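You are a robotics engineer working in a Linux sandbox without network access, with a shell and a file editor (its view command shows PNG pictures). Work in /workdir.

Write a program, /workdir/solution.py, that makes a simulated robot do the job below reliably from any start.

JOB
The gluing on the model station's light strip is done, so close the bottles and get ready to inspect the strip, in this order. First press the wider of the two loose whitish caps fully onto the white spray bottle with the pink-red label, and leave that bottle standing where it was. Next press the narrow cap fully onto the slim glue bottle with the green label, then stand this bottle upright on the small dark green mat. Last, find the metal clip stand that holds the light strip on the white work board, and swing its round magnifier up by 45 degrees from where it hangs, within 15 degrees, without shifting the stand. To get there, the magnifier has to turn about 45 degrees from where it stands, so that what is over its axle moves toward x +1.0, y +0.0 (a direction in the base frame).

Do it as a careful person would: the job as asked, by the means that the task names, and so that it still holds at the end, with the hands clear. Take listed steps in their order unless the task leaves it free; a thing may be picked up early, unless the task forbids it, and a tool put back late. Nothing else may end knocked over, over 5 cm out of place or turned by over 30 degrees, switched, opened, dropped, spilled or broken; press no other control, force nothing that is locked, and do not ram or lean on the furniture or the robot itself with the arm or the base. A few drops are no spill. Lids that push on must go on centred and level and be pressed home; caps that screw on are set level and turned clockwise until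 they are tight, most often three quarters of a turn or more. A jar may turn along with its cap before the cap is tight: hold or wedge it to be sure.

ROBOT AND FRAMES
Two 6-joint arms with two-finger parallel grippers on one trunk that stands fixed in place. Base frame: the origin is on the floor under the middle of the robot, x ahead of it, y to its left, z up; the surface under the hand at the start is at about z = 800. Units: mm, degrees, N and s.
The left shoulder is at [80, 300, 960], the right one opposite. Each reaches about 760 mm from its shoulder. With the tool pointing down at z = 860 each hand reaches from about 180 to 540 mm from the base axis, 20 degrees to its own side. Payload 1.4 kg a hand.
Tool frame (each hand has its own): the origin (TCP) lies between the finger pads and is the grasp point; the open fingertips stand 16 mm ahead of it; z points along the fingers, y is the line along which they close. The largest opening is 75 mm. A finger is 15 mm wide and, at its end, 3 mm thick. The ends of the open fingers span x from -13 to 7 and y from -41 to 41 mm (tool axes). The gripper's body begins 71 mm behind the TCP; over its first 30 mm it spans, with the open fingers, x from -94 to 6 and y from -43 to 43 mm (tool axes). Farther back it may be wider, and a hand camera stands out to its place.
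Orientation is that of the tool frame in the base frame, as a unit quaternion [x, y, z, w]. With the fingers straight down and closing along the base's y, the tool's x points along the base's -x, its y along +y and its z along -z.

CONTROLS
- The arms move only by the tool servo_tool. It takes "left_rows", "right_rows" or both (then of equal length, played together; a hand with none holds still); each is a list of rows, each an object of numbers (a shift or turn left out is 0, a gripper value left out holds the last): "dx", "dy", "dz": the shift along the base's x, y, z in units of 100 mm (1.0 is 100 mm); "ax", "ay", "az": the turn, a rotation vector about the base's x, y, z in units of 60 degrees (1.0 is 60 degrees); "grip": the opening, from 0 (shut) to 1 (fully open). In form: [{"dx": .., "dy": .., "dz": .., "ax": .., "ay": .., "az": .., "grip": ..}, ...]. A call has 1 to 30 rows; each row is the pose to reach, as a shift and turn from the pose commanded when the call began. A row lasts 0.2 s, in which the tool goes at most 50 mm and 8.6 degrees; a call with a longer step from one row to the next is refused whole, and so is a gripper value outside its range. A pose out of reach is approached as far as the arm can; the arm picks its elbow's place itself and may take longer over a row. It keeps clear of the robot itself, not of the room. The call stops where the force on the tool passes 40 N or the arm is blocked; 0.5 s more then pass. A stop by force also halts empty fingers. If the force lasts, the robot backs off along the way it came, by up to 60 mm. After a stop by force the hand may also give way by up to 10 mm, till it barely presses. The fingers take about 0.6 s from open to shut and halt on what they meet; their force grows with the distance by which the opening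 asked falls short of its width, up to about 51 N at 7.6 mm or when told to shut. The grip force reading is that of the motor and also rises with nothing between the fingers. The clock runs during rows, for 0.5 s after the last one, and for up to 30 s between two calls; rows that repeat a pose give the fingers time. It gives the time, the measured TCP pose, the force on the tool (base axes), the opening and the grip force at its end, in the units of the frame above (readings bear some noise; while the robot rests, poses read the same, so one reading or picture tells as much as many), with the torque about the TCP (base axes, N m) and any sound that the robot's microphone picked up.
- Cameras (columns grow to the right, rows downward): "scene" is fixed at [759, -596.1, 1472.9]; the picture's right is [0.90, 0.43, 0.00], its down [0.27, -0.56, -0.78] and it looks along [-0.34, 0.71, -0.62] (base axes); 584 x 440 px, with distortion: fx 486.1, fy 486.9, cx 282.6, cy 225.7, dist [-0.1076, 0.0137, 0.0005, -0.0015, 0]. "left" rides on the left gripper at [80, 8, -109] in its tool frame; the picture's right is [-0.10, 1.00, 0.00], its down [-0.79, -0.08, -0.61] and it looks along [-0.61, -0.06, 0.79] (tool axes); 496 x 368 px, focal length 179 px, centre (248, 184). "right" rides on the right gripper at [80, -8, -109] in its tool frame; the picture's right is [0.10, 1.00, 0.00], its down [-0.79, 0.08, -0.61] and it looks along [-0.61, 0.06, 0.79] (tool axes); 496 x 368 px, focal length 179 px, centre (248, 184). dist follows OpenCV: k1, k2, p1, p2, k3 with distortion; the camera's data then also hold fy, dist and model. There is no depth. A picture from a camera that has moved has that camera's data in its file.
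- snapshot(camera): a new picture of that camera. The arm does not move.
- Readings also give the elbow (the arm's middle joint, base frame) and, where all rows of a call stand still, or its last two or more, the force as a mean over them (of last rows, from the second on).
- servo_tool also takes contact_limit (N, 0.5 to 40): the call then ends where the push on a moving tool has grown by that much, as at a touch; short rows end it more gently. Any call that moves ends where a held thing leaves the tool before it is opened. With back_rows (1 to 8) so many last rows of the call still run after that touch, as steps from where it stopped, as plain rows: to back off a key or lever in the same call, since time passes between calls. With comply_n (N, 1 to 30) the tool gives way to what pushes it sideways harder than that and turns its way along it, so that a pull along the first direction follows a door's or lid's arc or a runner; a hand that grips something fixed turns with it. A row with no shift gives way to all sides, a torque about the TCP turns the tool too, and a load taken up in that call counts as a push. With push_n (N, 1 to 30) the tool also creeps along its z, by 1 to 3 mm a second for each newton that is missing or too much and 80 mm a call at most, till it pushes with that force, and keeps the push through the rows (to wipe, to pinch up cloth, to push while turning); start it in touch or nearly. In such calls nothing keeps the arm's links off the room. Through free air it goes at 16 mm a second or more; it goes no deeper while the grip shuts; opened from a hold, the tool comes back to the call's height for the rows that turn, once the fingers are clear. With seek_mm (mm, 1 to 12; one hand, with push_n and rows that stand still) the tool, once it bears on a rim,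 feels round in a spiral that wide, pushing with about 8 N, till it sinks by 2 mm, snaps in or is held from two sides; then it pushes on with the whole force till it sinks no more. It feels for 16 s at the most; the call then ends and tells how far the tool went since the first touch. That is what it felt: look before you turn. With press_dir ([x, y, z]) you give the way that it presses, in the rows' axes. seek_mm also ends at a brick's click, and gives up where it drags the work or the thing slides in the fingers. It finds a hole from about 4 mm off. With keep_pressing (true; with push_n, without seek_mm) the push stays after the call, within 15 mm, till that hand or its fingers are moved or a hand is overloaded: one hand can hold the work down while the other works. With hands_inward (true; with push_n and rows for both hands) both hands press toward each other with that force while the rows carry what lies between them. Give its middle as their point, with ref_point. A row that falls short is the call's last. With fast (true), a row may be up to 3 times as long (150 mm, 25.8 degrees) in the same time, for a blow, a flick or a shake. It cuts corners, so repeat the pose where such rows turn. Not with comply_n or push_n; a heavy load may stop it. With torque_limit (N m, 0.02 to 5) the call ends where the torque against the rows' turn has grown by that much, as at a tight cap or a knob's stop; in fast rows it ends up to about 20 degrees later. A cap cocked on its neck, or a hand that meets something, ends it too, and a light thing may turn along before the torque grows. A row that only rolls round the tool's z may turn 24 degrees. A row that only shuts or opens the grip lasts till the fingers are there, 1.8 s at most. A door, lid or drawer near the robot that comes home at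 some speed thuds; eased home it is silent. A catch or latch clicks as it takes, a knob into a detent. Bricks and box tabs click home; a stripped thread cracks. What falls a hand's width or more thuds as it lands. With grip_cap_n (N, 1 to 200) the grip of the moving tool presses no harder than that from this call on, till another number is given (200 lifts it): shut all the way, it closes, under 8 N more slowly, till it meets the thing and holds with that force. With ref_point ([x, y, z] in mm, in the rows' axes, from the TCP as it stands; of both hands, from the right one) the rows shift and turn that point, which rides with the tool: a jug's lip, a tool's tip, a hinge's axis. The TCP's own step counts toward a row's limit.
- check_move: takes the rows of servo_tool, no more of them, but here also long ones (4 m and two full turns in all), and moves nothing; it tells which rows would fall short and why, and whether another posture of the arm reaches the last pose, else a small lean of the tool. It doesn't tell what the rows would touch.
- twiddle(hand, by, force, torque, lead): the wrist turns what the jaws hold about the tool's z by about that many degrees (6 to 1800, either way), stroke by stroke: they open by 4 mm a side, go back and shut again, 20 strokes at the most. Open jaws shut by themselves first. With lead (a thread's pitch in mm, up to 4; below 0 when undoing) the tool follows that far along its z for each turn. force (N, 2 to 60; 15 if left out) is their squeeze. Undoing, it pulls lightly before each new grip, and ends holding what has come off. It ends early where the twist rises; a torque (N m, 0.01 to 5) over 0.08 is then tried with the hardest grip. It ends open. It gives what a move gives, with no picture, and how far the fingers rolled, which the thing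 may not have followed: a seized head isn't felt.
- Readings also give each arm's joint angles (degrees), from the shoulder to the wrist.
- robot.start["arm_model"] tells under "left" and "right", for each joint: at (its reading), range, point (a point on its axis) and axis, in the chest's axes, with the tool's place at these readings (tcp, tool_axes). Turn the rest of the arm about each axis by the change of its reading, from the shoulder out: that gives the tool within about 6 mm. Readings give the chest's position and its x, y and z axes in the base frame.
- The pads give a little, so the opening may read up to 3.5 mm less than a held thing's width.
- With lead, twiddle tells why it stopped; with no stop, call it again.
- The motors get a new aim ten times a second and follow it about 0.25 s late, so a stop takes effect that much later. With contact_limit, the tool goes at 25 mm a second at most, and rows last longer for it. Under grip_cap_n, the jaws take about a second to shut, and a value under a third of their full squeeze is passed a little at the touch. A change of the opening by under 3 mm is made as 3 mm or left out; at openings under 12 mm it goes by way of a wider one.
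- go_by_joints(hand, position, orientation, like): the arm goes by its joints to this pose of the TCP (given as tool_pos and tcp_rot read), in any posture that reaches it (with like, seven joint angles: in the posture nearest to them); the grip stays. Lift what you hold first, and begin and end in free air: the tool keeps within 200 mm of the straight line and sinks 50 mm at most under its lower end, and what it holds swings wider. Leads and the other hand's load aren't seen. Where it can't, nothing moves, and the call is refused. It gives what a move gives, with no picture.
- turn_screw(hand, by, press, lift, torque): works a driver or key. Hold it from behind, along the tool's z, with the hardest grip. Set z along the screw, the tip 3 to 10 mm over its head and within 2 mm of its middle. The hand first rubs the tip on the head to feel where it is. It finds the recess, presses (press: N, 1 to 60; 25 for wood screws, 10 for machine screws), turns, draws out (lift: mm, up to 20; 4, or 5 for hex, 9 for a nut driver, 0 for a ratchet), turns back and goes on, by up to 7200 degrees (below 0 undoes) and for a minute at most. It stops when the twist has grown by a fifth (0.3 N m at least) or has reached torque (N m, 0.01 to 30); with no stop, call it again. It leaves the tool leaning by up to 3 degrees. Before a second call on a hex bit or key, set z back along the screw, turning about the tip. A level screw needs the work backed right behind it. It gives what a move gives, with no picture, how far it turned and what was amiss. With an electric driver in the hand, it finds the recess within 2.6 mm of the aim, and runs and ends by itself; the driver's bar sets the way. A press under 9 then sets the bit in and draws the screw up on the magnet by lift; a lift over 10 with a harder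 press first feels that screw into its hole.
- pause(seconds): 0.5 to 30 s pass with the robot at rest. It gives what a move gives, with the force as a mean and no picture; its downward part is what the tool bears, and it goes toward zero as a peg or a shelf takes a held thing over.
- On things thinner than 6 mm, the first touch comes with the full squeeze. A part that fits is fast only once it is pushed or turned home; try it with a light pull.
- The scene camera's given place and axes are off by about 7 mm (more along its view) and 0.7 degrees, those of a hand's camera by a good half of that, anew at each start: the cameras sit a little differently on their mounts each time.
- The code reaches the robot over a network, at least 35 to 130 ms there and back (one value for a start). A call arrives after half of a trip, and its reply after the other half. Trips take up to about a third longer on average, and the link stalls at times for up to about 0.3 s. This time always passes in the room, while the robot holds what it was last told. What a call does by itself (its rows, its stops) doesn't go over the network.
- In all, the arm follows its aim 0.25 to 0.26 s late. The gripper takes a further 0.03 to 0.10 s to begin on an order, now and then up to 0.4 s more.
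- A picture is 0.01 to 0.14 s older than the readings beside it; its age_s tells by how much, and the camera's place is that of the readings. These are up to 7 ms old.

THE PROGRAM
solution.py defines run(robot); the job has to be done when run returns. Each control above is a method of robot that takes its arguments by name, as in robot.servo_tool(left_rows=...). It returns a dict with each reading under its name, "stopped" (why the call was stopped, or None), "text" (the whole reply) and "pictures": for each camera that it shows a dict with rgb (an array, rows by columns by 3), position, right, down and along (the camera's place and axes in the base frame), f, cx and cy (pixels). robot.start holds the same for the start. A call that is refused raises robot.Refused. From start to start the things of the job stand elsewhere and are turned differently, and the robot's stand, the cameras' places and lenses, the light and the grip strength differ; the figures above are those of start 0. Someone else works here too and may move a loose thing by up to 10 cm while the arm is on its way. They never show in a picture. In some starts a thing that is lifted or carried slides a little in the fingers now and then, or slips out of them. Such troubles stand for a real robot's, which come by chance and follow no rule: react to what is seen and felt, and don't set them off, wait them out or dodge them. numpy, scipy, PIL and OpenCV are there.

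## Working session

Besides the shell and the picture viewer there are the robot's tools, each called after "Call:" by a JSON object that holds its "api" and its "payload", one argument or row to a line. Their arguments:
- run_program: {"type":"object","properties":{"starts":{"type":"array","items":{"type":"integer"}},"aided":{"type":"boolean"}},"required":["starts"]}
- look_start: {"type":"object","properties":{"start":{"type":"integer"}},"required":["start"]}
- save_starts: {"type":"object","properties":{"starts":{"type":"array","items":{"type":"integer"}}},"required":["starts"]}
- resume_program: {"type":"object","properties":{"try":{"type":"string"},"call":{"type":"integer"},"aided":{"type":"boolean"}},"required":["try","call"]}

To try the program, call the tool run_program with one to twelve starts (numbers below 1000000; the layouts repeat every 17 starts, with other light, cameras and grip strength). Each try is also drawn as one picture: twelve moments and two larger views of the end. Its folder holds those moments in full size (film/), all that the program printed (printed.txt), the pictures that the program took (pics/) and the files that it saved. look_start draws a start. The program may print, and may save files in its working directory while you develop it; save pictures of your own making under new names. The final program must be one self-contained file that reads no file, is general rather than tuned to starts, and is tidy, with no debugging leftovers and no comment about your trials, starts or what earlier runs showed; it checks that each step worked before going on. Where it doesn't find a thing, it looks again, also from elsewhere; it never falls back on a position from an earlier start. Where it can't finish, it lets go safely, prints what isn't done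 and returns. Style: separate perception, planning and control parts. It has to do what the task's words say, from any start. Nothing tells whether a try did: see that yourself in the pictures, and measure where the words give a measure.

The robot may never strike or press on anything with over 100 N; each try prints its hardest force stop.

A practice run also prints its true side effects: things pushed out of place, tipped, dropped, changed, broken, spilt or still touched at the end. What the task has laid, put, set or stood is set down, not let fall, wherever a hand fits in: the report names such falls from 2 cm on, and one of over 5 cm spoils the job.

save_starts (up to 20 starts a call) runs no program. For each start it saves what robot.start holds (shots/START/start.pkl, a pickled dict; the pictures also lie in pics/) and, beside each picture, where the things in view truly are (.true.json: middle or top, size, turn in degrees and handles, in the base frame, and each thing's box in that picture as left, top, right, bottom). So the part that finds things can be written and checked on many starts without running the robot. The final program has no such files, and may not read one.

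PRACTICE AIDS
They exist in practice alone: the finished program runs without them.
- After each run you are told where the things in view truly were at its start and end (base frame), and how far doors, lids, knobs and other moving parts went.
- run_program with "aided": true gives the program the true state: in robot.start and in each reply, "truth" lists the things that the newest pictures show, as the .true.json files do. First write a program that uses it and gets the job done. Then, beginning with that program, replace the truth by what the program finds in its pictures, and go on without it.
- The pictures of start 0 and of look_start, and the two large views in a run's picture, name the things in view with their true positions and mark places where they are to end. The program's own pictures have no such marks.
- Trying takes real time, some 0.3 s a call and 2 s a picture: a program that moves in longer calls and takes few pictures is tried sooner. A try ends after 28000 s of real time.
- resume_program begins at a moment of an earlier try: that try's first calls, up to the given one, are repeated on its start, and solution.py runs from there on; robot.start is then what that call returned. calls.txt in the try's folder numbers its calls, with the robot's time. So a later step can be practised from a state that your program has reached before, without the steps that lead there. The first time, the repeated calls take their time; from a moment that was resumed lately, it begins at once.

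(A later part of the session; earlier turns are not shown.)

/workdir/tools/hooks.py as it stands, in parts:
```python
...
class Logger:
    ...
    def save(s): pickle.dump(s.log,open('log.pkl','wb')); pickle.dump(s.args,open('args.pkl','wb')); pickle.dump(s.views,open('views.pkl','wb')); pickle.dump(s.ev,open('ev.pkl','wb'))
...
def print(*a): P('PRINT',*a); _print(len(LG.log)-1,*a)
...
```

Call:
{"api": "run_program", "payload": {
  "starts": [409,410,411,412,413,414,415,416]
}}

```text
start 409: the program ran to its end; ended at 424 s after 277 calls; force stops 0; side effects: none; picture: runs/038_start409/film.png
truly, at the start (base frame, mm): glue activator bottle middle [381.0, -11.0, 852.0], turned -163.0 degrees; instant glue bottle middle [495.0, 239.0, 847.0], turned -89.0 degrees; small craft mat middle [604.0, -22.0, 803.0], turned -90.0 degrees; magnifier middle [619.0, 135.0, 856.0], turned to -0.2 degrees (shut -5.0, open 95.0); glue cap middle [440.0, 230.0, 811.0], turned -90.0 degrees; spray cap middle [450.0, -110.0, 814.0], turned -90.0 degrees; notched model roof middle [620.0, 400.0, 810.0], turned -84.0 degrees; activator spray button middle [381.0, -11.0, 915.0], slid to -0.0 (shut 0.0, open 5.0); spare-clamp wing nut middle [689.0, 219.0, 863.0], turned to -0.0 degrees (shut -180.0, open 90.0); magnifier wing nut middle [675.0, 131.0, 886.0], turned to 0.0 degrees (shut -180.0, open 90.0); model entrance steps middle [580.0, 560.0, 806.0], turned -86.0 degrees; stand cross bar middle [700.0, 147.0, 876.0], turned to -0.0 degrees (shut -60.0, open 60.0); helping-hands stand middle [700.0, 136.0, 851.0], turned -91.0 degrees; bar wing nut middle [713.0, 154.0, 879.0], turned to -0.0 degrees (shut -180.0, open 90.0); green circuit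 board middle [675.0, 502.0, 801.0], turned -98.0 degrees; pliers handle middle [694.0, -114.0, 828.0], turned to 34.0 degrees (shut 0.0, open 50.0)
truly, at the end (base frame, mm): glue activator bottle middle [382.0, -11.0, 852.0], turned -163.0 degrees; instant glue bottle middle [592.0, -16.0, 851.0], turned -111.0 degrees; small craft mat middle [604.0, -22.0, 803.0], turned -90.0 degrees; magnifier middle [622.0, 132.0, 910.0], turned to 43.8 degrees (shut -5.0, open 95.0); model wall panel middle [460.0, -650.0, 801.0], turned -90.0 degrees; notched model roof middle [620.0, 400.0, 810.0], turned -84.0 degrees; model entrance steps middle [580.0, 560.0, 806.0], turned -86.0 degrees; sponge middle [340.0, -730.0, 816.0]; spray cap middle [382.0, -11.0, 912.0], turned -94.0 degrees; top bench cabinet drawer middle [510.0, -600.0, 671.0], slid to 0.0 (shut 0.0, open 455.0); green circuit board middle [675.0, 502.0, 801.0], turned -98.0 degrees; spare clamp pin middle [679.0, 218.0, 851.0], turned to -0.0 degrees (shut -50.0, open 50.0); spare-clamp wing nut middle [689.0, 218.0, 863.0], turned to -0.0 degrees (shut -180.0, open 90.0); wire spool middle [659.0, -629.0, 815.0], turned 60.0 degrees
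truly, parts that move: magnifier turns from -5 (shut) to 95 (open) degrees: -0.2 at the start, -0.2 to 43.8 on the way, 43.8 at the end; activator spray button slides from 0 (shut) to 5 (open) mm: -0 at the start, -0 to -0 on the way, -0 at the end; spare-clamp wing nut turns from -180 (shut) to 90 (open) degrees: -0 at the start, -0 to -0 on the way, -0 at the end; magnifier wing nut turns from -180 (shut) to 90 (open) degrees: 0 at the start, 0 to 0 on the way, 0 at the end; stand cross bar turns from -60 (shut) to 60 (open) degrees: -0 at the start, -0.2 to -0 on the way, -0.2 at the end; bar wing nut turns from -180 (shut) to 90 (open) degrees: -0 at the start, -0 to -0 on the way, -0 at the end; pliers handle turns from 0 (shut) to 50 (open) degrees: 34 at the start, 34 to 34 on the way, 34 at the end; clip wing nut turns from -180 (shut) to 90 (open) degrees: 0 at the start, 0 to 0 on the way, 0 at the end
While trying to cap the spray bottle: the wide cap is down but does not snap home.
All done.

start 410: the program ran to its end; ended at 251 s after 175 calls; force stops 0; side effects: none; picture: runs/038_start410/film.png
truly, at the start (base frame, mm): glue activator bottle middle [342.0, -36.0, 852.0], turned -69.0 degrees; instant glue bottle middle [426.0, 149.0, 847.0], turned 145.0 degrees; small craft mat middle [554.0, -122.0, 803.0], turned -90.0 degrees; magnifier middle [569.0, 35.0, 856.0], turned to -0.2 degrees (shut -5.0, open 95.0); spray cap middle [400.0, -210.0, 814.0], turned -90.0 degrees; glue cap middle [390.0, 130.0, 811.0], turned -90.0 degrees; notched model roof middle [570.0, 300.0, 810.0], turned -84.0 degrees; model entrance steps middle [530.0, 460.0, 806.0], turned -86.0 degrees; green circuit board middle [625.0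, 402.0, 801.0], turned -98.0 degrees; pliers handle middle [644.0, -214.0, 828.0], turned to 34.0 degrees (shut 0.0, open 50.0); activator spray button middle [342.0, -36.0, 915.0], slid to -0.0 (shut 0.0, open 5.0); spare clamp pin middle [629.0, 119.0, 851.0], turned to -0.0 degrees (shut -50.0, open 50.0); long-nose pliers middle [682.0, -221.0, 828.0], turned 63.0 degrees; spare-clamp wing nut middle [639.0, 119.0, 863.0], turned to -0.0 degrees (shut -180.0, open 90.0); yellow strip lead middle [665.0, -151.0, 881.0]; solder reel middle [701.0, 391.0, 815.0], turned -70.0 degrees
truly, at the end (base frame, mm): glue activator bottle middle [342.0, -36.0, 852.0], turned -69.0 degrees; instant glue bottle middle [548.0, -103.0, 851.0], turned 129.0 degrees; small craft mat middle [554.0, -122.0, 803.0], turned -90.0 degrees; magnifier middle [572.0, 31.0, 913.0], turned to 46.2 degrees (shut -5.0, open 95.0); model entrance steps middle [530.0, 460.0, 806.0], turned -86.0 degrees; notched model roof middle [570.0, 300.0, 810.0], turned -84.0 degrees; green circuit board middle [625.0, 402.0, 801.0], turned -98.0 degrees; spray cap middle [342.0, -36.0, 912.0], turned -71.0 degrees; glue cap middle [548.0, -103.0, 892.0], turned -124.0 degrees; model wall panel middle [410.0, -750.0, 801.0], turned -90.0 degrees; pliers handle middle [644.0, -214.0, 828.0], turned to 34.0 degrees (shut 0.0, open 50.0); solder reel middle [701.0, 391.0, 815.0], turned -70.0 degrees; long-nose pliers middle [682.0, -221.0, 828.0], turned 63.0 degrees; spare clamp pin middle [626.0, 117.0, 851.0], turned to -0.0 degrees (shut -50.0, open 50.0)
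truly, parts that move: magnifier turns from -5 (shut) to 95 (open) degrees: -0.2 at the start, -0.2 to 46.3 on the way, 46.2 at the end; pliers handle turns from 0 (shut) to 50 (open) degrees: 34 at the start, 34 to 34 on the way, 34 at the end; activator spray button slides from 0 (shut) to 5 (open) mm: -0 at the start, -0 to -0 on the way, -0 at the end; spare clamp pin turns from -50 (shut) to 50 (open) degrees: -0 at the start, -0 to -0 on the way, -0 at the end; spare-clamp wing nut turns from -180 (shut) to 90 (open) degrees: -0 at the start, -0 to -0 on the way, 0 at the end; clip arm turns from -60 (shut) to 60 (open) degrees: -0 at the start, -0.1 to -0 on the way, -0.1 at the end; clip wing nut turns from -180 (shut) to 90 (open) degrees: 0 at the start, 0 to 0 on the way, 0 at the end; magnifier wing nut turns from -180 (shut) to 90 (open) degrees: 0 at the start, 0 to 0 on the way, 0 at the end
All done.

start 411: the program ran to its end; ended at 318 s after 217 calls; force stops 0; side effects: none; picture: runs/038_start411/film.png
truly, at the start (base frame, mm): glue activator bottle middle [384.0, -147.0, 852.0], turned -154.0 degrees; instant glue bottle middle [574.0, 111.0, 847.0], turned 36.0 degrees; small craft mat middle [654.0, -122.0, 803.0], turned -90.0 degrees; magnifier middle [669.0, 35.0, 856.0], turned to -0.2 degrees (shut -5.0, open 95.0); spray cap middle [500.0, -210.0, 814.0], turned -90.0 degrees; activator spray button middle [384.0, -147.0, 915.0], slid to -0.0 (shut 0.0, open 5.0); glue cap middle [490.0, 130.0, 811.0], turned -90.0 degrees; notched model roof middle [670.0, 300.0, 810.0], turned -84.0 degrees; pliers handle middle [744.0, -214.0, 828.0], turned to 34.0 degrees (shut 0.0, open 50.0); spare clamp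 pin middle [729.0, 119.0, 851.0], turned to -0.0 degrees (shut -50.0, open 50.0); spare-clamp wing nut middle [739.0, 119.0, 863.0], turned to -0.0 degrees (shut -180.0, open 90.0); long-nose pliers middle [782.0, -221.0, 828.0], turned 63.0 degrees; yellow strip lead middle [765.0, -151.0, 881.0]; blue strip lead middle [754.0, -88.0, 846.0]; solder reel middle [801.0, 391.0, 815.0], turned -70.0 degrees; magnifier wing nut middle [725.0, 31.0, 886.0], turned to 0.0 degrees (shut -180.0, open 90.0)
truly, at the end (base frame, mm): glue activator bottle middle [385.0, -147.0, 852.0], turned -155.0 degrees; instant glue bottle middle [648.0, -124.0, 851.0], turned 9.0 degrees; small craft mat middle [654.0, -122.0, 803.0], turned -90.0 degrees; magnifier middle [671.0, 28.0, 909.0], turned to 43.0 degrees (shut -5.0, open 95.0); spray cap middle [385.0, -147.0, 912.0], turned -77.0 degrees; notched model roof middle [670.0, 300.0, 810.0], turned -84.0 degrees; glue cap middle [648.0, -124.0, 892.0], turned -105.0 degrees
truly, parts that move: magnifier turns from -5 (shut) to 95 (open) degrees: -0.2 at the start, -0.3 to 43 on the way, 43 at the end; activator spray button slides from 0 (shut) to 5 (open) mm: -0 at the start, -0 to -0 on the way, -0 at the end; pliers handle turns from 0 (shut) to 50 (open) degrees: 34 at the start, 34 to 34 on the way, 34 at the end; spare clamp pin turns from -50 (shut) to 50 (open) degrees: -0 at the start, -0 to -0 on the way, -0 at the end; spare-clamp wing nut turns from -180 (shut) to 90 (open) degrees: -0 at the start, -0 to -0 on the way, 0 at the end; magnifier wing nut turns from -180 (shut) to 90 (open) degrees: 0 at the start, 0 to 0 on the way, 0 at the end; stand cross bar turns from -60 (shut) to 60 (open) degrees: -0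 at the start, -0.2 to -0 on the way, -0.2 at the end; clip wing nut turns from -180 (shut) to 90 (open) degrees: 0 at the start, 0 to 0 on the way, 0 at the end
All done.

start 412: the program ran to its end; ended at 380 s after 241 calls; force stops 0; side effects: none; picture: runs/038_start412/film.png
truly, at the start (base frame, mm): glue activator bottle middle [385.0, -43.0, 852.0], turned -61.0 degrees; instant glue bottle middle [512.0, 81.0, 847.0], turned 51.0 degrees; small craft mat middle [654.0, -122.0, 803.0], turned -90.0 degrees; magnifier middle [669.0, 35.0, 856.0], turned to -0.2 degrees (shut -5.0, open 95.0); spray cap middle [500.0, -210.0, 814.0], turned -90.0 degrees; glue cap middle [490.0, 130.0, 811.0], turned -90.0 degrees; activator spray button middle [385.0, -43.0, 915.0], slid to -0.0 (shut 0.0, open 5.0); notched model roof middle [670.0, 300.0, 810.0], turned -84.0 degrees; model entrance steps middle [630.0, 460.0, 806.0], turned -86.0 degrees; green circuit board middle [725.0, 402.0, 801.0], turned -98.0 degrees; pliers handle middle [744.0, -214.0, 828.0], turned to 34.0 degrees (shut 0.0, open 50.0); long-nose pliers middle [782.0, -221.0, 828.0], turned 63.0 degrees; yellow strip lead middle [765.0, -151.0, 881.0]; solder reel middle [801.0, 391.0, 815.0], turned -70.0 degrees; blue strip lead middle [754.0, -88.0, 846.0]; soldering iron middle [802.0, 485.0, 842.0], turned -90.0 degrees
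truly, at the end (base frame, mm): glue activator bottle middle [385.0, -43.0, 852.0], turned -60.0 degrees; instant glue bottle middle [644.0, -126.0, 851.0], turned 45.0 degrees; small craft mat middle [654.0, -122.0, 803.0], turned -90.0 degrees; magnifier middle [670.0, 33.0, 913.0], turned to 46.4 degrees (shut -5.0, open 95.0); model entrance steps middle [630.0, 460.0, 806.0], turned -86.0 degrees; spray cap middle [385.0, -43.0, 912.0], turned -82.0 degrees; notched model roof middle [670.0, 300.0, 810.0], turned -84.0 degrees; green circuit board middle [725.0, 402.0, 801.0], turned -98.0 degrees
truly, parts that move: magnifier turns from -5 (shut) to 95 (open) degrees: -0.2 at the start, -0.3 to 46.7 on the way, 46.4 at the end; activator spray button slides from 0 (shut) to 5 (open) mm: -0 at the start, -0 to -0 on the way, -0 at the end; pliers handle turns from 0 (shut) to 50 (open) degrees: 34 at the start, 34 to 34 on the way, 34 at the end; magnifier wing nut turns from -180 (shut) to 90 (open) degrees: 0 at the start, 0 to 0 on the way, 0 at the end; stand cross bar turns from -60 (shut) to 60 (open) degrees: -0 at the start, -0.2 to -0 on the way, -0.1 at the end; clip arm turns from -60 (shut) to 60 (open) degrees: -0 at the start, -0.2 to -0 on the way, -0.2 at the end; spare clamp pin turns from -50 (shut) to 50 (open) degrees: -0 at the start, -0 to -0 on the way, -0 at the end; spare-clamp wing nut turns from -180 (shut) to 90 (open) degrees: -0 at the start, -0 to -0 on the way, 0 at the end
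While trying to stand the glue bottle on the mat: the right arm was stopped: stopped in row 6 (right hand): the held thing left the tool; the commanded pose is now the measured one.
All done.

start 413: the program ran to its end; ended at 259 s after 174 calls; force stops 0; side effects: none; picture: runs/038_start413/film.png
truly, at the start (base frame, mm): glue activator bottle middle [385.0, 63.0, 852.0], turned -121.0 degrees; instant glue bottle middle [451.0, 4.0, 847.0], turned -77.0 degrees; small craft mat middle [604.0, -72.0, 803.0], turned -90.0 degrees; magnifier middle [619.0, 85.0, 856.0], turned to -0.2 degrees (shut -5.0, open 95.0); glue cap middle [440.0, 180.0, 811.0], turned -90.0 degrees; spray cap middle [450.0, -160.0, 814.0], turned -90.0 degrees; activator spray button middle [385.0, 63.0, 915.0], slid to -0.0 (shut 0.0, open 5.0); notched model roof middle [620.0, 350.0, 810.0], turned -84.0 degrees; model entrance steps middle [580.0, 510.0, 806.0], turned -86.0 degrees; spare clamp pin middle [679.0, 169.0, 851.0], turned to -0.0 degrees (shut -50.0, open 50.0); spare-clamp wing nut middle [689.0, 169.0, 863.0], turned to -0.0 degrees (shut -180.0, open 90.0); pliers handle middle [694.0, -164.0, 828.0], turned to 34.0 degrees (shut 0.0, open 50.0); magnifier wing nut middle [675.0, 81.0, 886.0], turned to 0.0 degrees (shut -180.0, open 90.0); long-nose pliers middle [732.0, -171.0, 828.0], turned 63.0 degrees; stand cross bar middle [700.0, 97.0, 876.0], turned to -0.0 degrees (shut -60.0, open 60.0); helping-hands stand middle [700.0, 86.0, 851.0], turned -91.0 degrees
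truly, at the end (base frame, mm): glue activator bottle middle [385.0, 63.0, 852.0], turned -121.0 degrees; instant glue bottle middle [603.0, -77.0, 851.0], turned -93.0 degrees; small craft mat middle [604.0, -72.0, 803.0], turned -90.0 degrees; magnifier middle [620.0, 84.0, 912.0], turned to 45.6 degrees (shut -5.0, open 95.0); spray cap middle [385.0, 63.0, 912.0], turned -64.0 degrees; notched model roof middle [620.0, 350.0, 810.0], turned -84.0 degrees; model wall panel middle [460.0, -700.0, 801.0], turned -90.0 degrees; sponge middle [340.0, -780.0, 816.0]; glue cap middle [603.0, -77.0, 892.0], turned -99.0 degrees
truly, parts that move: magnifier turns from -5 (shut) to 95 (open) degrees: -0.2 at the start, -0.2 to 45.6 on the way, 45.6 at the end; activator spray button slides from 0 (shut) to 5 (open) mm: -0 at the start, -0 to -0 on the way, -0 at the end; spare clamp pin turns from -50 (shut) to 50 (open) degrees: -0 at the start, -0 to -0 on the way, -0 at the end; spare-clamp wing nut turns from -180 (shut) to 90 (open) degrees: -0 at the start, -0 to -0 on the way, 0 at the end; pliers handle turns from 0 (shut) to 50 (open) degrees: 34 at the start, 34 to 34 on the way, 34 at the end; magnifier wing nut turns from -180 (shut) to 90 (open) degrees: 0 at the start, 0 to 0 on the way, 0 at the end; stand cross bar turns from -60 (shut) to 60 (open) degrees: -0 at the start, -0.1 to -0 on the way, -0.1 at the end; bar wing nut turns from -180 (shut) to 90 (open) degrees: -0 at the start, -0 to -0 on the way, -0 at the end
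All done.

start 414: the program ran to its end; ended at 287 s after 206 calls; force stops 0; side effects: none; picture: runs/038_start414/film.png
truly, at the start (base frame, mm): glue activator bottle middle [380.0, -148.0, 852.0], turned -65.0 degrees; instant glue bottle middle [519.0, 170.0, 847.0], turned -138.0 degrees; small craft mat middle [604.0, -122.0, 803.0], turned -90.0 degrees; magnifier middle [619.0, 35.0, 856.0], turned to -0.2 degrees (shut -5.0, open 95.0); spray cap middle [450.0, -210.0, 814.0], turned -90.0 degrees; activator spray button middle [380.0, -148.0, 915.0], slid to -0.0 (shut 0.0, open 5.0); glue cap middle [440.0, 130.0, 811.0], turned -90.0 degrees; notched model roof middle [620.0, 300.0, 810.0], turned -84.0 degrees; model entrance steps middle [580.0, 460.0, 806.0], turned -86.0 degrees; green circuit board middle [675.0, 402.0, 801.0], turned -98.0 degrees; pliers handle middle [694.0, -214.0, 828.0], turned to 34.0 degrees (shut 0.0, open 50.0); spare clamp pin middle [679.0, 119.0, 851.0], turned to -0.0 degrees (shut -50.0, open 50.0); long-nose pliers middle [732.0, -221.0, 828.0], turned 63.0 degrees; spare-clamp wing nut middle [689.0, 119.0, 863.0], turned to -0.0 degrees (shut -180.0, open 90.0); yellow strip lead middle [715.0, -151.0, 881.0]; solder reel middle [751.0, 391.0, 815.0], turned -70.0 degrees
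truly, at the end (base frame, mm): glue activator bottle middle [380.0, -148.0, 852.0], turned -65.0 degrees; instant glue bottle middle [604.0, -121.0, 851.0], turned -166.0 degrees; small craft mat middle [604.0, -122.0, 803.0], turned -90.0 degrees; magnifier middle [621.0, 29.0, 913.0], turned to 46.1 degrees (shut -5.0, open 95.0); spray cap middle [380.0, -148.0, 912.0], turned -97.0 degrees; model entrance steps middle [580.0, 460.0, 806.0], turned -86.0 degrees; notched model roof middle [620.0, 300.0, 810.0], turned -84.0 degrees; green circuit board middle [675.0, 402.0, 801.0], turned -98.0 degrees; glue cap middle [604.0, -121.0, 892.0], turned -103.0 degrees; model wall panel middle [460.0, -750.0, 801.0], turned -90.0 degrees
truly, parts that move: magnifier turns from -5 (shut) to 95 (open) degrees: -0.2 at the start, -0.2 to 46.2 on the way, 46.1 at the end; activator spray button slides from 0 (shut) to 5 (open) mm: -0 at the start, -0 to -0 on the way, -0 at the end; pliers handle turns from 0 (shut) to 50 (open) degrees: 34 at the start, 34 to 34 on the way, 34 at the end; spare clamp pin turns from -50 (shut) to 50 (open) degrees: -0 at the start, -0 to -0 on the way, -0 at the end; spare-clamp wing nut turns from -180 (shut) to 90 (open) degrees: -0 at the start, -0 to -0 on the way, -0 at the end; clip wing nut turns from -180 (shut) to 90 (open) degrees: 0 at the start, 0 to 0 on the way, 0 at the end; clip arm turns from -60 (shut) to 60 (open) degrees: -0 at the start, -0.1 to -0 on the way, -0.1 at the end; magnifier wing nut turns from -180 (shut) to 90 (open) degrees: 0 at the start, 0 to 0 on the way, 0 at the end
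All done.

start 415: the program ran to its end; ended at 297 s after 204 calls; force stops 0; side effects: none; picture: runs/038_start415/film.png
truly, at the start (base frame, mm): glue activator bottle middle [506.0, 77.0, 852.0], turned 122.0 degrees; instant glue bottle middle [443.0, 177.0, 847.0], turned -102.0 degrees; small craft mat middle [654.0, -22.0, 803.0], turned -90.0 degrees; magnifier middle [669.0, 135.0, 856.0], turned to -0.2 degrees (shut -5.0, open 95.0); glue cap middle [490.0, 230.0, 811.0], turned -90.0 degrees; spray cap middle [500.0, -110.0, 814.0], turned -90.0 degrees; activator spray button middle [506.0, 77.0, 915.0], slid to -0.0 (shut 0.0, open 5.0); notched model roof middle [670.0, 400.0, 810.0], turned -84.0 degrees; spare clamp pin middle [729.0, 219.0, 851.0], turned to -0.0 degrees (shut -50.0, open 50.0); spare-clamp wing nut middle [739.0, 219.0, 863.0], turned to -0.0 degrees (shut -180.0, open 90.0); model entrance steps middle [630.0, 560.0, 806.0], turned -86.0 degrees; magnifier wing nut middle [725.0, 131.0, 886.0], turned to 0.0 degrees (shut -180.0, open 90.0); model wall panel middle [510.0, -650.0, 801.0], turned -90.0 degrees; stand cross bar middle [750.0, 147.0, 876.0], turned to -0.0 degrees (shut -60.0, open 60.0); helping-hands stand middle [750.0, 136.0, 851.0], turned -91.0 degrees; bar wing nut middle [763.0, 154.0, 879.0], turned to -0.0 degrees (shut -180.0, open 90.0)
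truly, at the end (base frame, mm): glue activator bottle middle [507.0, 76.0, 852.0], turned 122.0 degrees; instant glue bottle middle [656.0, 1.0, 851.0], turned -127.0 degrees; small craft mat middle [654.0, -22.0, 803.0], turned -90.0 degrees; magnifier middle [669.0, 133.0, 906.0], turned to 40.4 degrees (shut -5.0, open 95.0); model wall panel middle [510.0, -650.0, 801.0], turned -90.0 degrees; spray cap middle [507.0, 76.0, 912.0], turned -74.0 degrees; sponge middle [390.0, -730.0, 816.0]; notched model roof middle [670.0, 400.0, 810.0], turned -84.0 degrees
truly, parts that move: magnifier turns from -5 (shut) to 95 (open) degrees: -0.2 at the start, -0.2 to 40.5 on the way, 40.4 at the end; activator spray button slides from 0 (shut) to 5 (open) mm: -0 at the start, -0 to -0 on the way, -0 at the end; spare clamp pin turns from -50 (shut) to 50 (open) degrees: -0 at the start, -0 to -0 on the way, -0 at the end; spare-clamp wing nut turns from -180 (shut) to 90 (open) degrees: -0 at the start, -0 to -0 on the way, 0 at the end; magnifier wing nut turns from -180 (shut) to 90 (open) degrees: 0 at the start, 0 to 0 on the way, 0 at the end; stand cross bar turns from -60 (shut) to 60 (open) degrees: -0 at the start, -0.2 to -0 on the way, -0.2 at the end; bar wing nut turns from -180 (shut) to 90 (open) degrees: -0 at the start, -0 to -0 on the way, -0 at the end; pliers handle turns from 0 (shut) to 50 (open) degrees: 34 at the start, 34 to 34 on the way, 34 at the end
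All done.

start 416: the program ran to its end; ended at 268 s after 181 calls; force stops 0; side effects: none; picture: runs/038_start416/film.png
truly, at the start (base frame, mm): glue activator bottle middle [312.0, -140.0, 852.0], turned 66.0 degrees; instant glue bottle middle [300.0, 123.0, 847.0], turned 168.0 degrees; small craft mat middle [554.0, -72.0, 803.0], turned -90.0 degrees; magnifier middle [569.0, 85.0, 856.0], turned to -0.2 degrees (shut -5.0, open 95.0); glue cap middle [390.0, 180.0, 811.0], turned -90.0 degrees; spray cap middle [400.0, -160.0, 814.0], turned -90.0 degrees; activator spray button middle [312.0, -140.0, 915.0], slid to -0.0 (shut 0.0, open 5.0); notched model roof middle [570.0, 350.0, 810.0], turned -84.0 degrees; model entrance steps middle [530.0, 510.0, 806.0], turned -86.0 degrees; spare clamp pin middle [629.0, 169.0, 851.0], turned to -0.0 degrees (shut -50.0, open 50.0); spare-clamp wing nut middle [639.0, 169.0, 863.0], turned to -0.0 degrees (shut -180.0, open 90.0); pliers handle middle [644.0, -164.0, 828.0], turned to 34.0 degrees (shut 0.0, open 50.0); long-nose pliers middle [682.0, -171.0, 828.0], turned 63.0 degrees; magnifier wing nut middle [625.0, 81.0, 886.0], turned to 0.0 degrees (shut -180.0, open 90.0); stand cross bar middle [650.0, 97.0, 876.0], turned to -0.0 degrees (shut -60.0, open 60.0); helping-hands stand middle [650.0, 86.0, 851.0], turned -91.0 degrees
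truly, at the end (base frame, mm): glue activator bottle middle [312.0, -140.0, 852.0], turned 66.0 degrees; instant glue bottle middle [550.0, -74.0, 851.0], turned 133.0 degrees; small craft mat middle [554.0, -72.0, 803.0], turned -90.0 degrees; magnifier middle [574.0, 83.0, 911.0], turned to 44.5 degrees (shut -5.0, open 95.0); spray cap middle [312.0, -140.0, 912.0], turned -126.0 degrees; model wall panel middle [410.0, -700.0, 801.0], turned -90.0 degrees; sponge middle [290.0, -780.0, 816.0]; glue cap middle [550.0, -74.0, 892.0], turned -131.0 degrees; spare clamp pin middle [630.0, 167.0, 851.0], turned to -0.0 degrees (shut -50.0, open 50.0); spare-clamp wing nut middle [641.0, 168.0, 863.0], turned to 0.0 degrees (shut -180.0, open 90.0)
truly, parts that move: magnifier turns from -5 (shut) to 95 (open) degrees: -0.2 at the start, -0.2 to 44.6 on the way, 44.5 at the end; activator spray button slides from 0 (shut) to 5 (open) mm: -0 at the start, -0 to -0 on the way, -0 at the end; spare clamp pin turns from -50 (shut) to 50 (open) degrees: -0 at the start, -0 to -0 on the way, -0 at the end; spare-clamp wing nut turns from -180 (shut) to 90 (open) degrees: -0 at the start, -0 to -0 on the way, 0 at the end; pliers handle turns from 0 (shut) to 50 (open) degrees: 34 at the start, 34 to 34 on the way, 34 at the end; magnifier wing nut turns from -180 (shut) to 90 (open) degrees: 0 at the start, 0 to 0 on the way, 0 at the end; stand cross bar turns from -60 (shut) to 60 (open) degrees: -0 at the start, -0.1 to -0 on the way, -0.1 at the end; bar wing nut turns from -180 (shut) to 90 (open) degrees: -0 at the start, -0 to -0 on the way, -0 at the end
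All done.
```

```bash
cd /workdir && cmp solution.py /tmp/final_037.py && echo same; wc -l solution.py; ls runs | tail -20; ls runs/037_start402 runs/037_start402/film; ls runs/037_start402/pics | tail -30
```

```text
same
1781 solution.py
036_start216
036_start217
036_start218
037_start400
037_start401
037_start402
037_start403
037_start404
037_start405
037_start406
037_start407
037_start408
038_start409
038_start410
038_start411
038_start412
038_start413
038_start414
038_start415
038_start416
runs/037_start402:
calls.txt
film
film.png
pics
printed.txt
solution.py

runs/037_start402/film:
00_0s.png
01_16s.png
02_48s.png
03_72s.png
04_89s.png
05_107s.png
06_129s.png
07_152s.png
08_183s.png
09_229s.png
10_269s.png
11_301s.png
168_right.json
168_right.png
169_right.json
169_right.png
174_left.json
174_left.png
176_left.json
176_left.png
178_left.json
178_left.png
181_left.json
181_left.png
191_left.json
191_left.png
194_left.json
194_left.png
196_left.json
196_left.png
198_left.json
198_left.png
210_left.json
210_left.png
212_left.json
212_left.png
214_left.json
214_left.png
216_left.json
216_left.png
228_left.json
228_left.png
```

```bash
cd /workdir && for s in 037_start402 037_start403 ; do echo == $s; cat runs/$s/printed.txt | tail -40; ls runs/$s/pics | grep png | tr '\n' ' '; done; python3 -c "
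from PIL import Image
print(Image.open('runs/037_start402/film.png').size, Image.open('runs/037_start402/film/11_301s.png').size)"
```

```text
== 037_start402
All done.
000_left.png 000_right.png 000_scene.png 006_scene.png 009_left.png 013_right.png 019_left.png 021_left.png 025_right.png 028_right.png 031_right.png 034_right.png 036_right.png 038_right.png 042_right.png 045_right.png 047_right.png 049_right.png 051_right.png 084_right.png 088_left.png 090_left.png 093_left.png 096_left.png 098_left.png 100_left.png 103_left.png 106_left.png 108_left.png 110_left.png 134_left.png 138_right.png 140_right.png 143_right.png 146_right.png 149_right.png 152_right.png 168_right.png 169_right.png 174_left.png 176_left.png 178_left.png 181_left.png 191_left.png 194_left.png 196_left.png 198_left.png 210_left.png 212_left.png 214_left.png 216_left.png 228_left.png == 037_start403
All done.
000_left.png 000_right.png 000_scene.png 006_scene.png 009_left.png 013_right.png 019_left.png 021_left.png 025_right.png 027_right.png 031_right.png 033_right.png 035_right.png 038_right.png 041_right.png 044_right.png 046_right.png 048_right.png 065_right.png 069_left.png 071_left.png 075_left.png 077_left.png 080_left.png 082_left.png 085_left.png 088_left.png 090_left.png 092_left.png 094_left.png 120_left.png 123_left.png 125_left.png 128_left.png 131_left.png 133_left.png 136_left.png 139_left.png 158_right.png 159_right.png 164_left.png 166_left.png 168_left.png 170_left.png 188_left.png 190_left.png 192_left.png 194_left.png 206_left.png (1280, 1000) (640, 400)
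```

View /workdir/runs/037_start402/film.png

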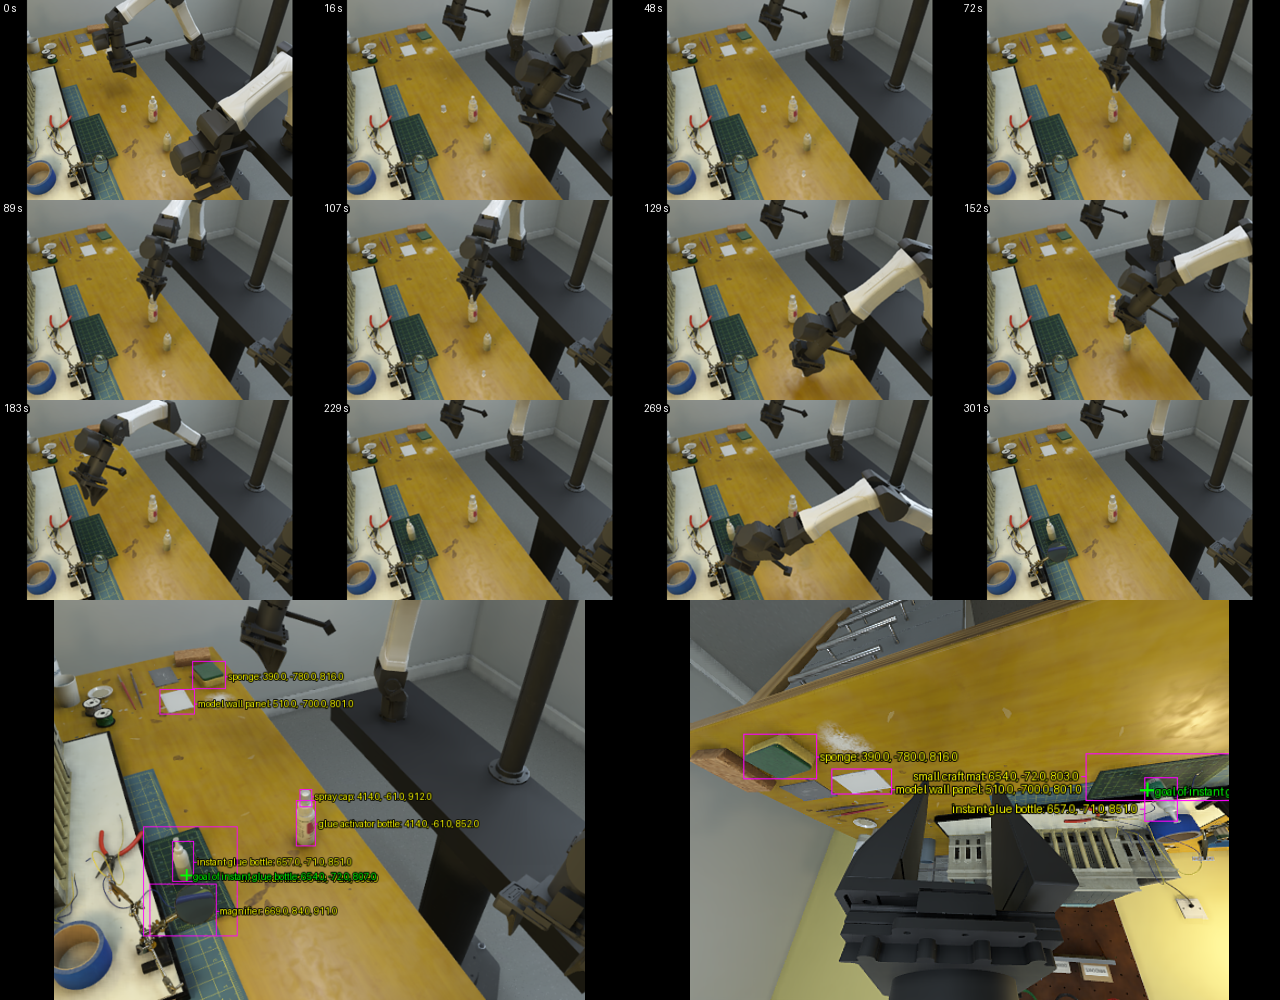

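```bash
cd /workdir && cat runs/037_start402/pics/168_right.json; echo; sed -n 160,175p runs/037_start402/calls.txt | cut -c1-200; grep -n "def stand_on_mat\|def check_\|def verify\|def confirm" solution.py; grep -n "^def \|^class " solution.py | tail -50
```

```text
{"position": [494.7, -137.1, 1008.2], "right": [-0.452, 0.8842, -0.1182], "down": [0.1548, 0.2082, 0.9658], "along": [0.8785, 0.4181, -0.231], "f": 179.2, "cx": 248.0, "cy": 184.0, "age_s": 0.025}
160 252.8 s servo_tool
161 254.7 s servo_tool
162 254.8 s snapshot
163 257.3 s servo_tool
164 257.4 s snapshot
165 259.6 s servo_tool
166 259.7 s snapshot
167 261.4 s servo_tool
168 261.6 s snapshot
169 263.5 s servo_tool
170 265.6 s servo_tool
171 266.4 s servo_tool
172 267.2 s servo_tool
173 268.1 s servo_tool
174 268.9 s servo_tool
175 269.7 s servo_tool
1211:    def check_camera(self, view):
1232:    def check_load(self, view):
1674:    def stand_on_mat(self):
475:def track_held(view, held):
492:def scan_bench(view, shape, middle, reach, tile=50.0):
504:def match_near(view, scan, foot):
510:def locate(views, shape):
529:def refind(view, known, reach):
542:def find_any_bottle(view, shapes):
552:def mat_evidence(view, points):
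562:def find_mat(view, cell=4.0):
582:def choose_mat(mats, least_score):
590:def ring_scores(view, field, middles, normal, count=48):
603:def fit_ring(view, guess, search):
614:def find_magnifier(views, around, reach=(150.0, 180.0), cell=3.0):
626:def measure_swing(view, hinge):
638:def measure_stand_shift(before, after, ring):
661:def finger_edge(edge, side, opening):
665:def finger_outline(eye, opening):
679:def camera_mount_error(view, tcp, rotation, opening):
698:def cover_gripper(view, tcp, rotation, opening):
708:class Vantage:
717:class Bench:
794:class Setback(Exception):
798:class Kinematics:
858:def hand_spheres(opening, held=None):
874:def placed_spheres(spheres, poses):
878:def clearance(spheres, obstacles):
887:def sight_cost(pose, body, obstacles):
897:def failure_cost(arm, pose):
903:def straight(start, goal, step):
911:def shifted(pose, shift):
915:def plan_route(arm, goal, obstacles, step, wanted=25.0):
943:def plan_lookout(arm, point, distance=50.0, body=None, obstacles=None):
957:def opening_for(shape):
961:def grip_pose(foot, height, rotation):
966:def plan_stance(arm, body, height, pitch, opening, obstacles, rise, push=0.0):
987:def plan_cap_pick(arm, cap, closure, pitch, obstacles):
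991:def plan_cap_press(arm, bottle, closure, pitch, obstacles):
997:def plan_capping(arms, closure, bench, favoured=None):
1010:def ledge_error(arm, closure, foot):
1018:def plan_bottle_grip(arm, bottle, pitch, obstacles):
1022:def mat_spots(mat):
1028:def relay_spots(bottle, taker, bench):
1038:def plan_spot(arm, shape, pitch, spots, obstacles):
1048:def plan_carry(arms, bottle, spots, obstacles):
1060:def plan_ring_view(arm, point, distance, yaw):
1069:def ring_grip_pose(ring, rotation, back=0.0):
1074:def plan_stroke(arm, pose, ring, goal, drag=0.0 * UP):
1090:def plan_ring_grip(arm, ring, goal, obstacles):
1111:class Arm:
1328:class Job:
1780:def run(robot):
```

```bash
cd /workdir && sed -n 1560,1720p solution.py
```

```text
    def close(self, closure):
        """Press a cap onto its bottle, and see that the bottle still stands."""
        name = closure.bottle.name
        if closure.cap.name in self.bench.bodies:
            arm, pitch = self.choose_arm(closure)
            self.fetch_cap(arm, closure, pitch)
            self.fit_cap(arm, closure, pitch)
            self.bench.put(Body(closure.bottle.topped_by(closure.cap, closure.seat), self.bench.bodies[name].foot, UP))
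            self.let_go(arm)
            self.measure(arm, name)
        else:
            self.look_over(self.nearest_arm(self.bench.bodies[name].foot), name)

    def choose_arm(self, closure):
        """The arm and the pitch for putting a cap on, as planned after that arm has looked the cap and bottle over."""
        arm, pitch = plan_capping(self.arms, closure, self.bench)
        for _ in range(3):
            self.make_room_for(arm)
            for shape in (closure.bottle, closure.cap):
                self.look_over(arm, shape.name)
            looker, (arm, pitch) = arm, plan_capping(self.arms, closure, self.bench, favoured=arm)
            if arm is looker:
                return arm, pitch
        raise Setback(f"neither hand has the {closure.cap.name} in good reach")

    def fetch_cap(self, arm, closure, pitch):
        cap = self.bench.bodies[closure.cap.name]
        rotation = plan_cap_pick(arm, cap, closure, pitch, self.obstacles(arm, cap.name))[1]
        if rotation is None:
            raise Setback(f"the {arm.name} hand cannot get at the {cap.name}")
        heights = [closure.grip_height + rise for rise in (28, 12, 0)]
        self.pick(arm, cap.name, rotation, heights, closure.grip_width, self.CAP_GRIP)

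    def fit_cap(self, arm, closure, pitch):
        """Bring the held cap down on its bottle until it snaps home, correcting the aim by where it lands."""
        bottle = self.look_over(arm, closure.bottle.name)
        rotation = plan_cap_press(arm, bottle, closure, pitch, self.obstacles(arm, bottle.name))[1]
        if rotation is None:
            raise Setback(f"the {arm.name} hand cannot get at the {bottle.name}")
        self.go(arm, arm.pose_for_load(bottle.point(closure.bottle.height + 18), rotation))
        arm.snapped, error = False, np.zeros(3)
        for ahead in (0.0, 0.0, 0.0, -2.5, 2.5, -5.0, 5.0):
            offset = error + ahead * unit(level(rotation[:, 2]))
            try:
                foot = self.centre_cap(arm, closure, rotation, offset)
                if self.lower_cap(arm, closure, rotation, foot):
                    self.seat_cap(arm, closure, rotation, foot)
            except Setback:
                if not arm.snapped:
                    self.lift_cap(arm, closure)
                    raise
            if arm.snapped:
                return
            error = error + ledge_error(arm, closure, foot)
            self.lift_cap(arm, closure)
        raise Setback(f"the {closure.cap.name} does not go down on its bottle")

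    def centre_cap(self, arm, closure, rotation, offset):
        """Bring the held cap just over its bottle, taken to stand off by this offset. Returns the bottle's foot."""
        top = closure.bottle.height
        for tolerance in (0.0, 1.3, 1.3, 1.5, 1.5, 2.0, 2.5, 3.0, 3.5):
            bottle = self.measure(arm, closure.bottle.name, plumb=True)
            foot = bottle.point(top) + offset - top * UP
            miss = foot + top * UP - arm.load.foot
            if length(level(miss)) < tolerance and miss[2] > -11:
                return foot
            arm.slide(*arm.pose_for_load(foot + (top + (7 if tolerance else 10)) * UP, rotation), step=2.0)
        raise Setback(f"the {closure.cap.name} does not come to rest over its bottle")

    def lower_cap(self, arm, closure, rotation, foot):
        """Lower the centred cap to just over its seat. Tells whether its way was free."""
        top = closure.bottle.height
        for height in np.linspace(top + 2, closure.seat + 7, 1 + round((top - closure.seat - 5) / 4)):
            pose = arm.pose_for_load(foot + height * UP, rotation)
            arm.slide(*pose, step=2.0)
            if arm.pose[0][2] - pose[0][2] > 5.5 or length(arm.pose[0] - pose[0]) > 7.5:
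                return False
        return True

    def lift_cap(self, arm, closure):
        """Take the held cap straight up, clear of its bottle."""
        clear = self.bench.bodies[closure.bottle.name].point(closure.bottle.height + 16)
        arm.slide(arm.pose[0] + max(clear[2] - arm.load.foot[2], 0) * UP)

    def seat_cap(self, arm, closure, rotation, foot):
        """Press the lowered cap home; while its rim catches on the neck, raise it a little and try close by."""
        self.press(arm, closure, foot)
        for nudge in (0.0 * UP, *(1.5 * heading(yaw_of(rotation[:, 2]) + direction) for direction in (180, 60, -60))):
            if arm.snapped:
                return
            foot = foot + ledge_error(arm, closure, foot)
            for height in (11, 7):
                arm.slide(*arm.pose_for_load(foot + nudge + (closure.seat + height) * UP, rotation), step=2.0)
            self.press(arm, closure, foot)

    def press(self, arm, closure, foot):
        """Press ever harder while the cap is down at its seat, till just after it snaps home; then ease off."""
        start, rotation = arm.pose
        lead = np.clip(arm.aim - arm.joints, -arm.FRICTION_LAG, arm.FRICTION_LAG)
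        for force in np.arange(2.0, min(closure.first_push + 6 * self.retries, PRESS_LIMIT) + 1, 2.0):
            was_home = arm.snapped
            if force in self.PRESS_GRIPS and not was_home:
                arm.shut(self.PRESS_GRIPS[force])
            arm.push((level(start) + arm.pose[0][2] * UP, rotation), lead, force)
            gap, drift = arm.load.foot[2] - foot[2] - closure.seat, length(level(arm.pose[0] - start))
            if was_home or not -closure.give < gap < (8.0 if force < 6 else 4.5) or drift > 9:
                break
        for force in np.arange(force - 4, 0, -4) if drift < 20 else ():
            arm.push((level(start) + arm.pose[0][2] * UP, rotation), 0.0, force)
        arm.push(arm.pose, 0.0, 0.0)
        if gap < 1.5 and not arm.snapped:
            raise Setback(f"the {closure.cap.name} is down but does not snap home")

    def stand_on_mat(self):
        """Carry the glue bottle to the mat, by way of a place between the hands if no hand reaches both well."""
        name, bench = GLUE.bottle.name, self.bench
        if self.stands_on_mat(name):
            return
        taker = min(self.arms, key=lambda arm: length(bench.mat.middle - arm.base))
        if (length(level(bench.bodies[name].foot - taker.base)) > EASY_REACH + 30
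                and plan_carry(self.arms, bench.bodies[name], mat_spots(bench.mat), bench.obstacles(name))[0] > 40):
            self.carry(name, lambda: relay_spots(bench.bodies[name], taker, bench))
        self.carry(name, lambda: mat_spots(bench.mat))
        if not self.stands_on_mat(name):
            raise Setback(f"the {name} does not stand wholly on the mat")

    def stands_on_mat(self, name):
        bench = self.bench
        if bench.mat.margin(bench.bodies[name].foot) < -15:
            return False
        arm = self.nearest_arm(bench.mat.middle)
        bottle = self.look_over(arm, name)
        bench.refresh_mat(arm.look())
        return bench.mat.margin(bottle.foot) > bottle.shape.radius + 3

    def carry(self, name, spots):
        """Stand a bottle on the best of the spots that this function gives."""
        _, arm, pitch = plan_carry(self.arms, self.bench.bodies[name], spots(), self.bench.obstacles(name))
        if arm is None:
            raise Setback(f"no hand can carry the {name}")
        self.make_room_for(arm)
        if length(level(self.bench.mat.middle - arm.base)) < 690:
            self.go(arm, plan_lookout(arm, self.bench.mat.middle))
            self.bench.refresh_mat(arm.look())
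        bottle, obstacles = self.look_over(arm, name), self.obstacles(arm, name)
        rotation = plan_bottle_grip(arm, bottle, pitch, obstacles)[1]
        _, foot, final_rotation = plan_spot(arm, bottle.shape, pitch, spots(), obstacles)
        if rotation is None or foot is None:
            raise Setback(f"the {arm.name} hand cannot carry the {name}")
        heights = [CARRY_GRIP_HEIGHT + rise for rise in (30, 0)]
        self.pick(arm, name, rotation, heights, 2 * bottle.shape.radius - 1, self.BOTTLE_GRIP)
        self.go(arm, arm.pose_for_load(foot + 22 * UP, final_rotation))
        arm.look()
        self.set_down(arm, foot[2])

    def raise_magnifier(self):
        """Swing the magnifier up stroke by stroke, checking its angle and its stand's place after each."""
        arm = self.nearest_arm(self.bench.magnifier.middle)
        arm.open_to(FULL_OPENING)
        ring, shift = self.inspect_magnifier(arm) if self.vantage else (self.take_vantage(arm), np.zeros(3))
```

```bash
cd /workdir && for s in 037_start400 037_start402 037_start403 037_start404 037_start406 037_start407 037_start408 038_start409 038_start412 038_start415; do echo "== $s"; ls runs/$s/pics | grep png | tail -18 | tr '\n' ' '; echo; ls runs/$s | tr '\n' ' '; echo; done
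```

```text
== 037_start400
142_right.png 145_right.png 147_right.png 150_right.png 153_right.png 156_right.png 160_right.png 178_right.png 179_right.png 184_left.png 186_left.png 188_left.png 190_left.png 205_left.png 207_left.png 209_left.png 211_left.png 224_left.png 
calls.txt film film.png pics printed.txt solution.py 
== 037_start402
146_right.png 149_right.png 152_right.png 168_right.png 169_right.png 174_left.png 176_left.png 178_left.png 181_left.png 191_left.png 194_left.png 196_left.png 198_left.png 210_left.png 212_left.png 214_left.png 216_left.png 228_left.png 
calls.txt film film.png pics printed.txt solution.py 
== 037_start403
123_left.png 125_left.png 128_left.png 131_left.png 133_left.png 136_left.png 139_left.png 158_right.png 159_right.png 164_left.png 166_left.png 168_left.png 170_left.png 188_left.png 190_left.png 192_left.png 194_left.png 206_left.png 
calls.txt film film.png pics printed.txt solution.py 
== 037_start404
149_left.png 152_left.png 155_left.png 157_left.png 159_left.png 163_left.png 166_left.png 183_right.png 184_right.png 189_left.png 191_left.png 193_left.png 195_left.png 211_left.png 213_left.png 215_left.png 217_left.png 230_left.png 
calls.txt film film.png pics printed.txt solution.py 
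== 037_start406
146_right.png 149_right.png 152_right.png 166_right.png 167_right.png 172_left.png 174_left.png 176_left.png 178_left.png 188_left.png 191_left.png 193_left.png 195_left.png 206_left.png 208_left.png 210_left.png 212_left.png 225_left.png 
calls.txt film film.png pics printed.txt solution.py 
== 037_start407
190_right.png 195_left.png 197_left.png 199_left.png 201_left.png 210_left.png 212_left.png 214_left.png 216_left.png 227_left.png 229_left.png 231_left.png 233_left.png 245_left.png 247_left.png 249_left.png 251_left.png 262_left.png 
calls.txt film film.png pics printed.txt solution.py 
== 037_start408
145_right.png 148_right.png 151_right.png 168_right.png 169_right.png 174_left.png 176_left.png 178_left.png 181_left.png 192_left.png 194_left.png 196_left.png 198_left.png 210_left.png 212_left.png 214_left.png 217_left.png 228_left.png 
calls.txt film film.png pics printed.txt solution.py 
== 038_start409
234_left.png 236_left.png 240_left.png 242_left.png 244_left.png 247_left.png 249_left.png 268_right.png 269_right.png 273_left.png 275_left.png 277_left.png 280_left.png 293_left.png 295_left.png 297_left.png 300_left.png 313_left.png 
calls.txt film film.png pics printed.txt solution.py 
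== 038_start412
203_right.png 207_left.png 209_left.png 212_left.png 214_left.png 223_left.png 226_left.png 228_left.png 230_left.png 239_left.png 242_left.png 244_left.png 246_left.png 257_left.png 260_left.png 262_left.png 264_left.png 275_left.png 
calls.txt film film.png pics printed.txt solution.py 
== 038_start415
153_right.png 157_right.png 160_right.png 177_right.png 178_right.png 183_left.png 185_left.png 187_left.png 189_left.png 199_left.png 202_left.png 204_left.png 206_left.png 217_left.png 219_left.png 221_left.png 223_left.png 236_left.png 
calls.txt film film.png pics printed.txt solution.py 
```

```bash
cd /workdir && cat > /tmp/capcheck.py <<'EOF'
import glob, os, json, numpy as np
from PIL import Image, ImageDraw
runs = ["037_start400","037_start402","037_start403","037_start404","037_start406","037_start407","037_start408","038_start409","038_start412","038_start415"]
tiles=[]
for r in runs:
    pics = sorted(glob.glob(f"runs/{r}/pics/*_right.png"))
    p = pics[-1]
    im = Image.open(p).convert("RGB")
    crop = im.crop((188,90,308,230)).resize((360,420), Image.LANCZOS)
    ImageDraw.Draw(crop).text((4,4), r[4:]+" "+os.path.basename(p), fill=(255,255,0))
    tiles.append(crop)
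sheet = Image.new("RGB",(360*5,420*2))
for i,t in enumerate(tiles): sheet.paste(t,((i%5)*360,(i//5)*420))
sheet.save("/tmp/capcheck.png")
EOF
python3 /tmp/capcheck.py
```

```text
(no output)
```

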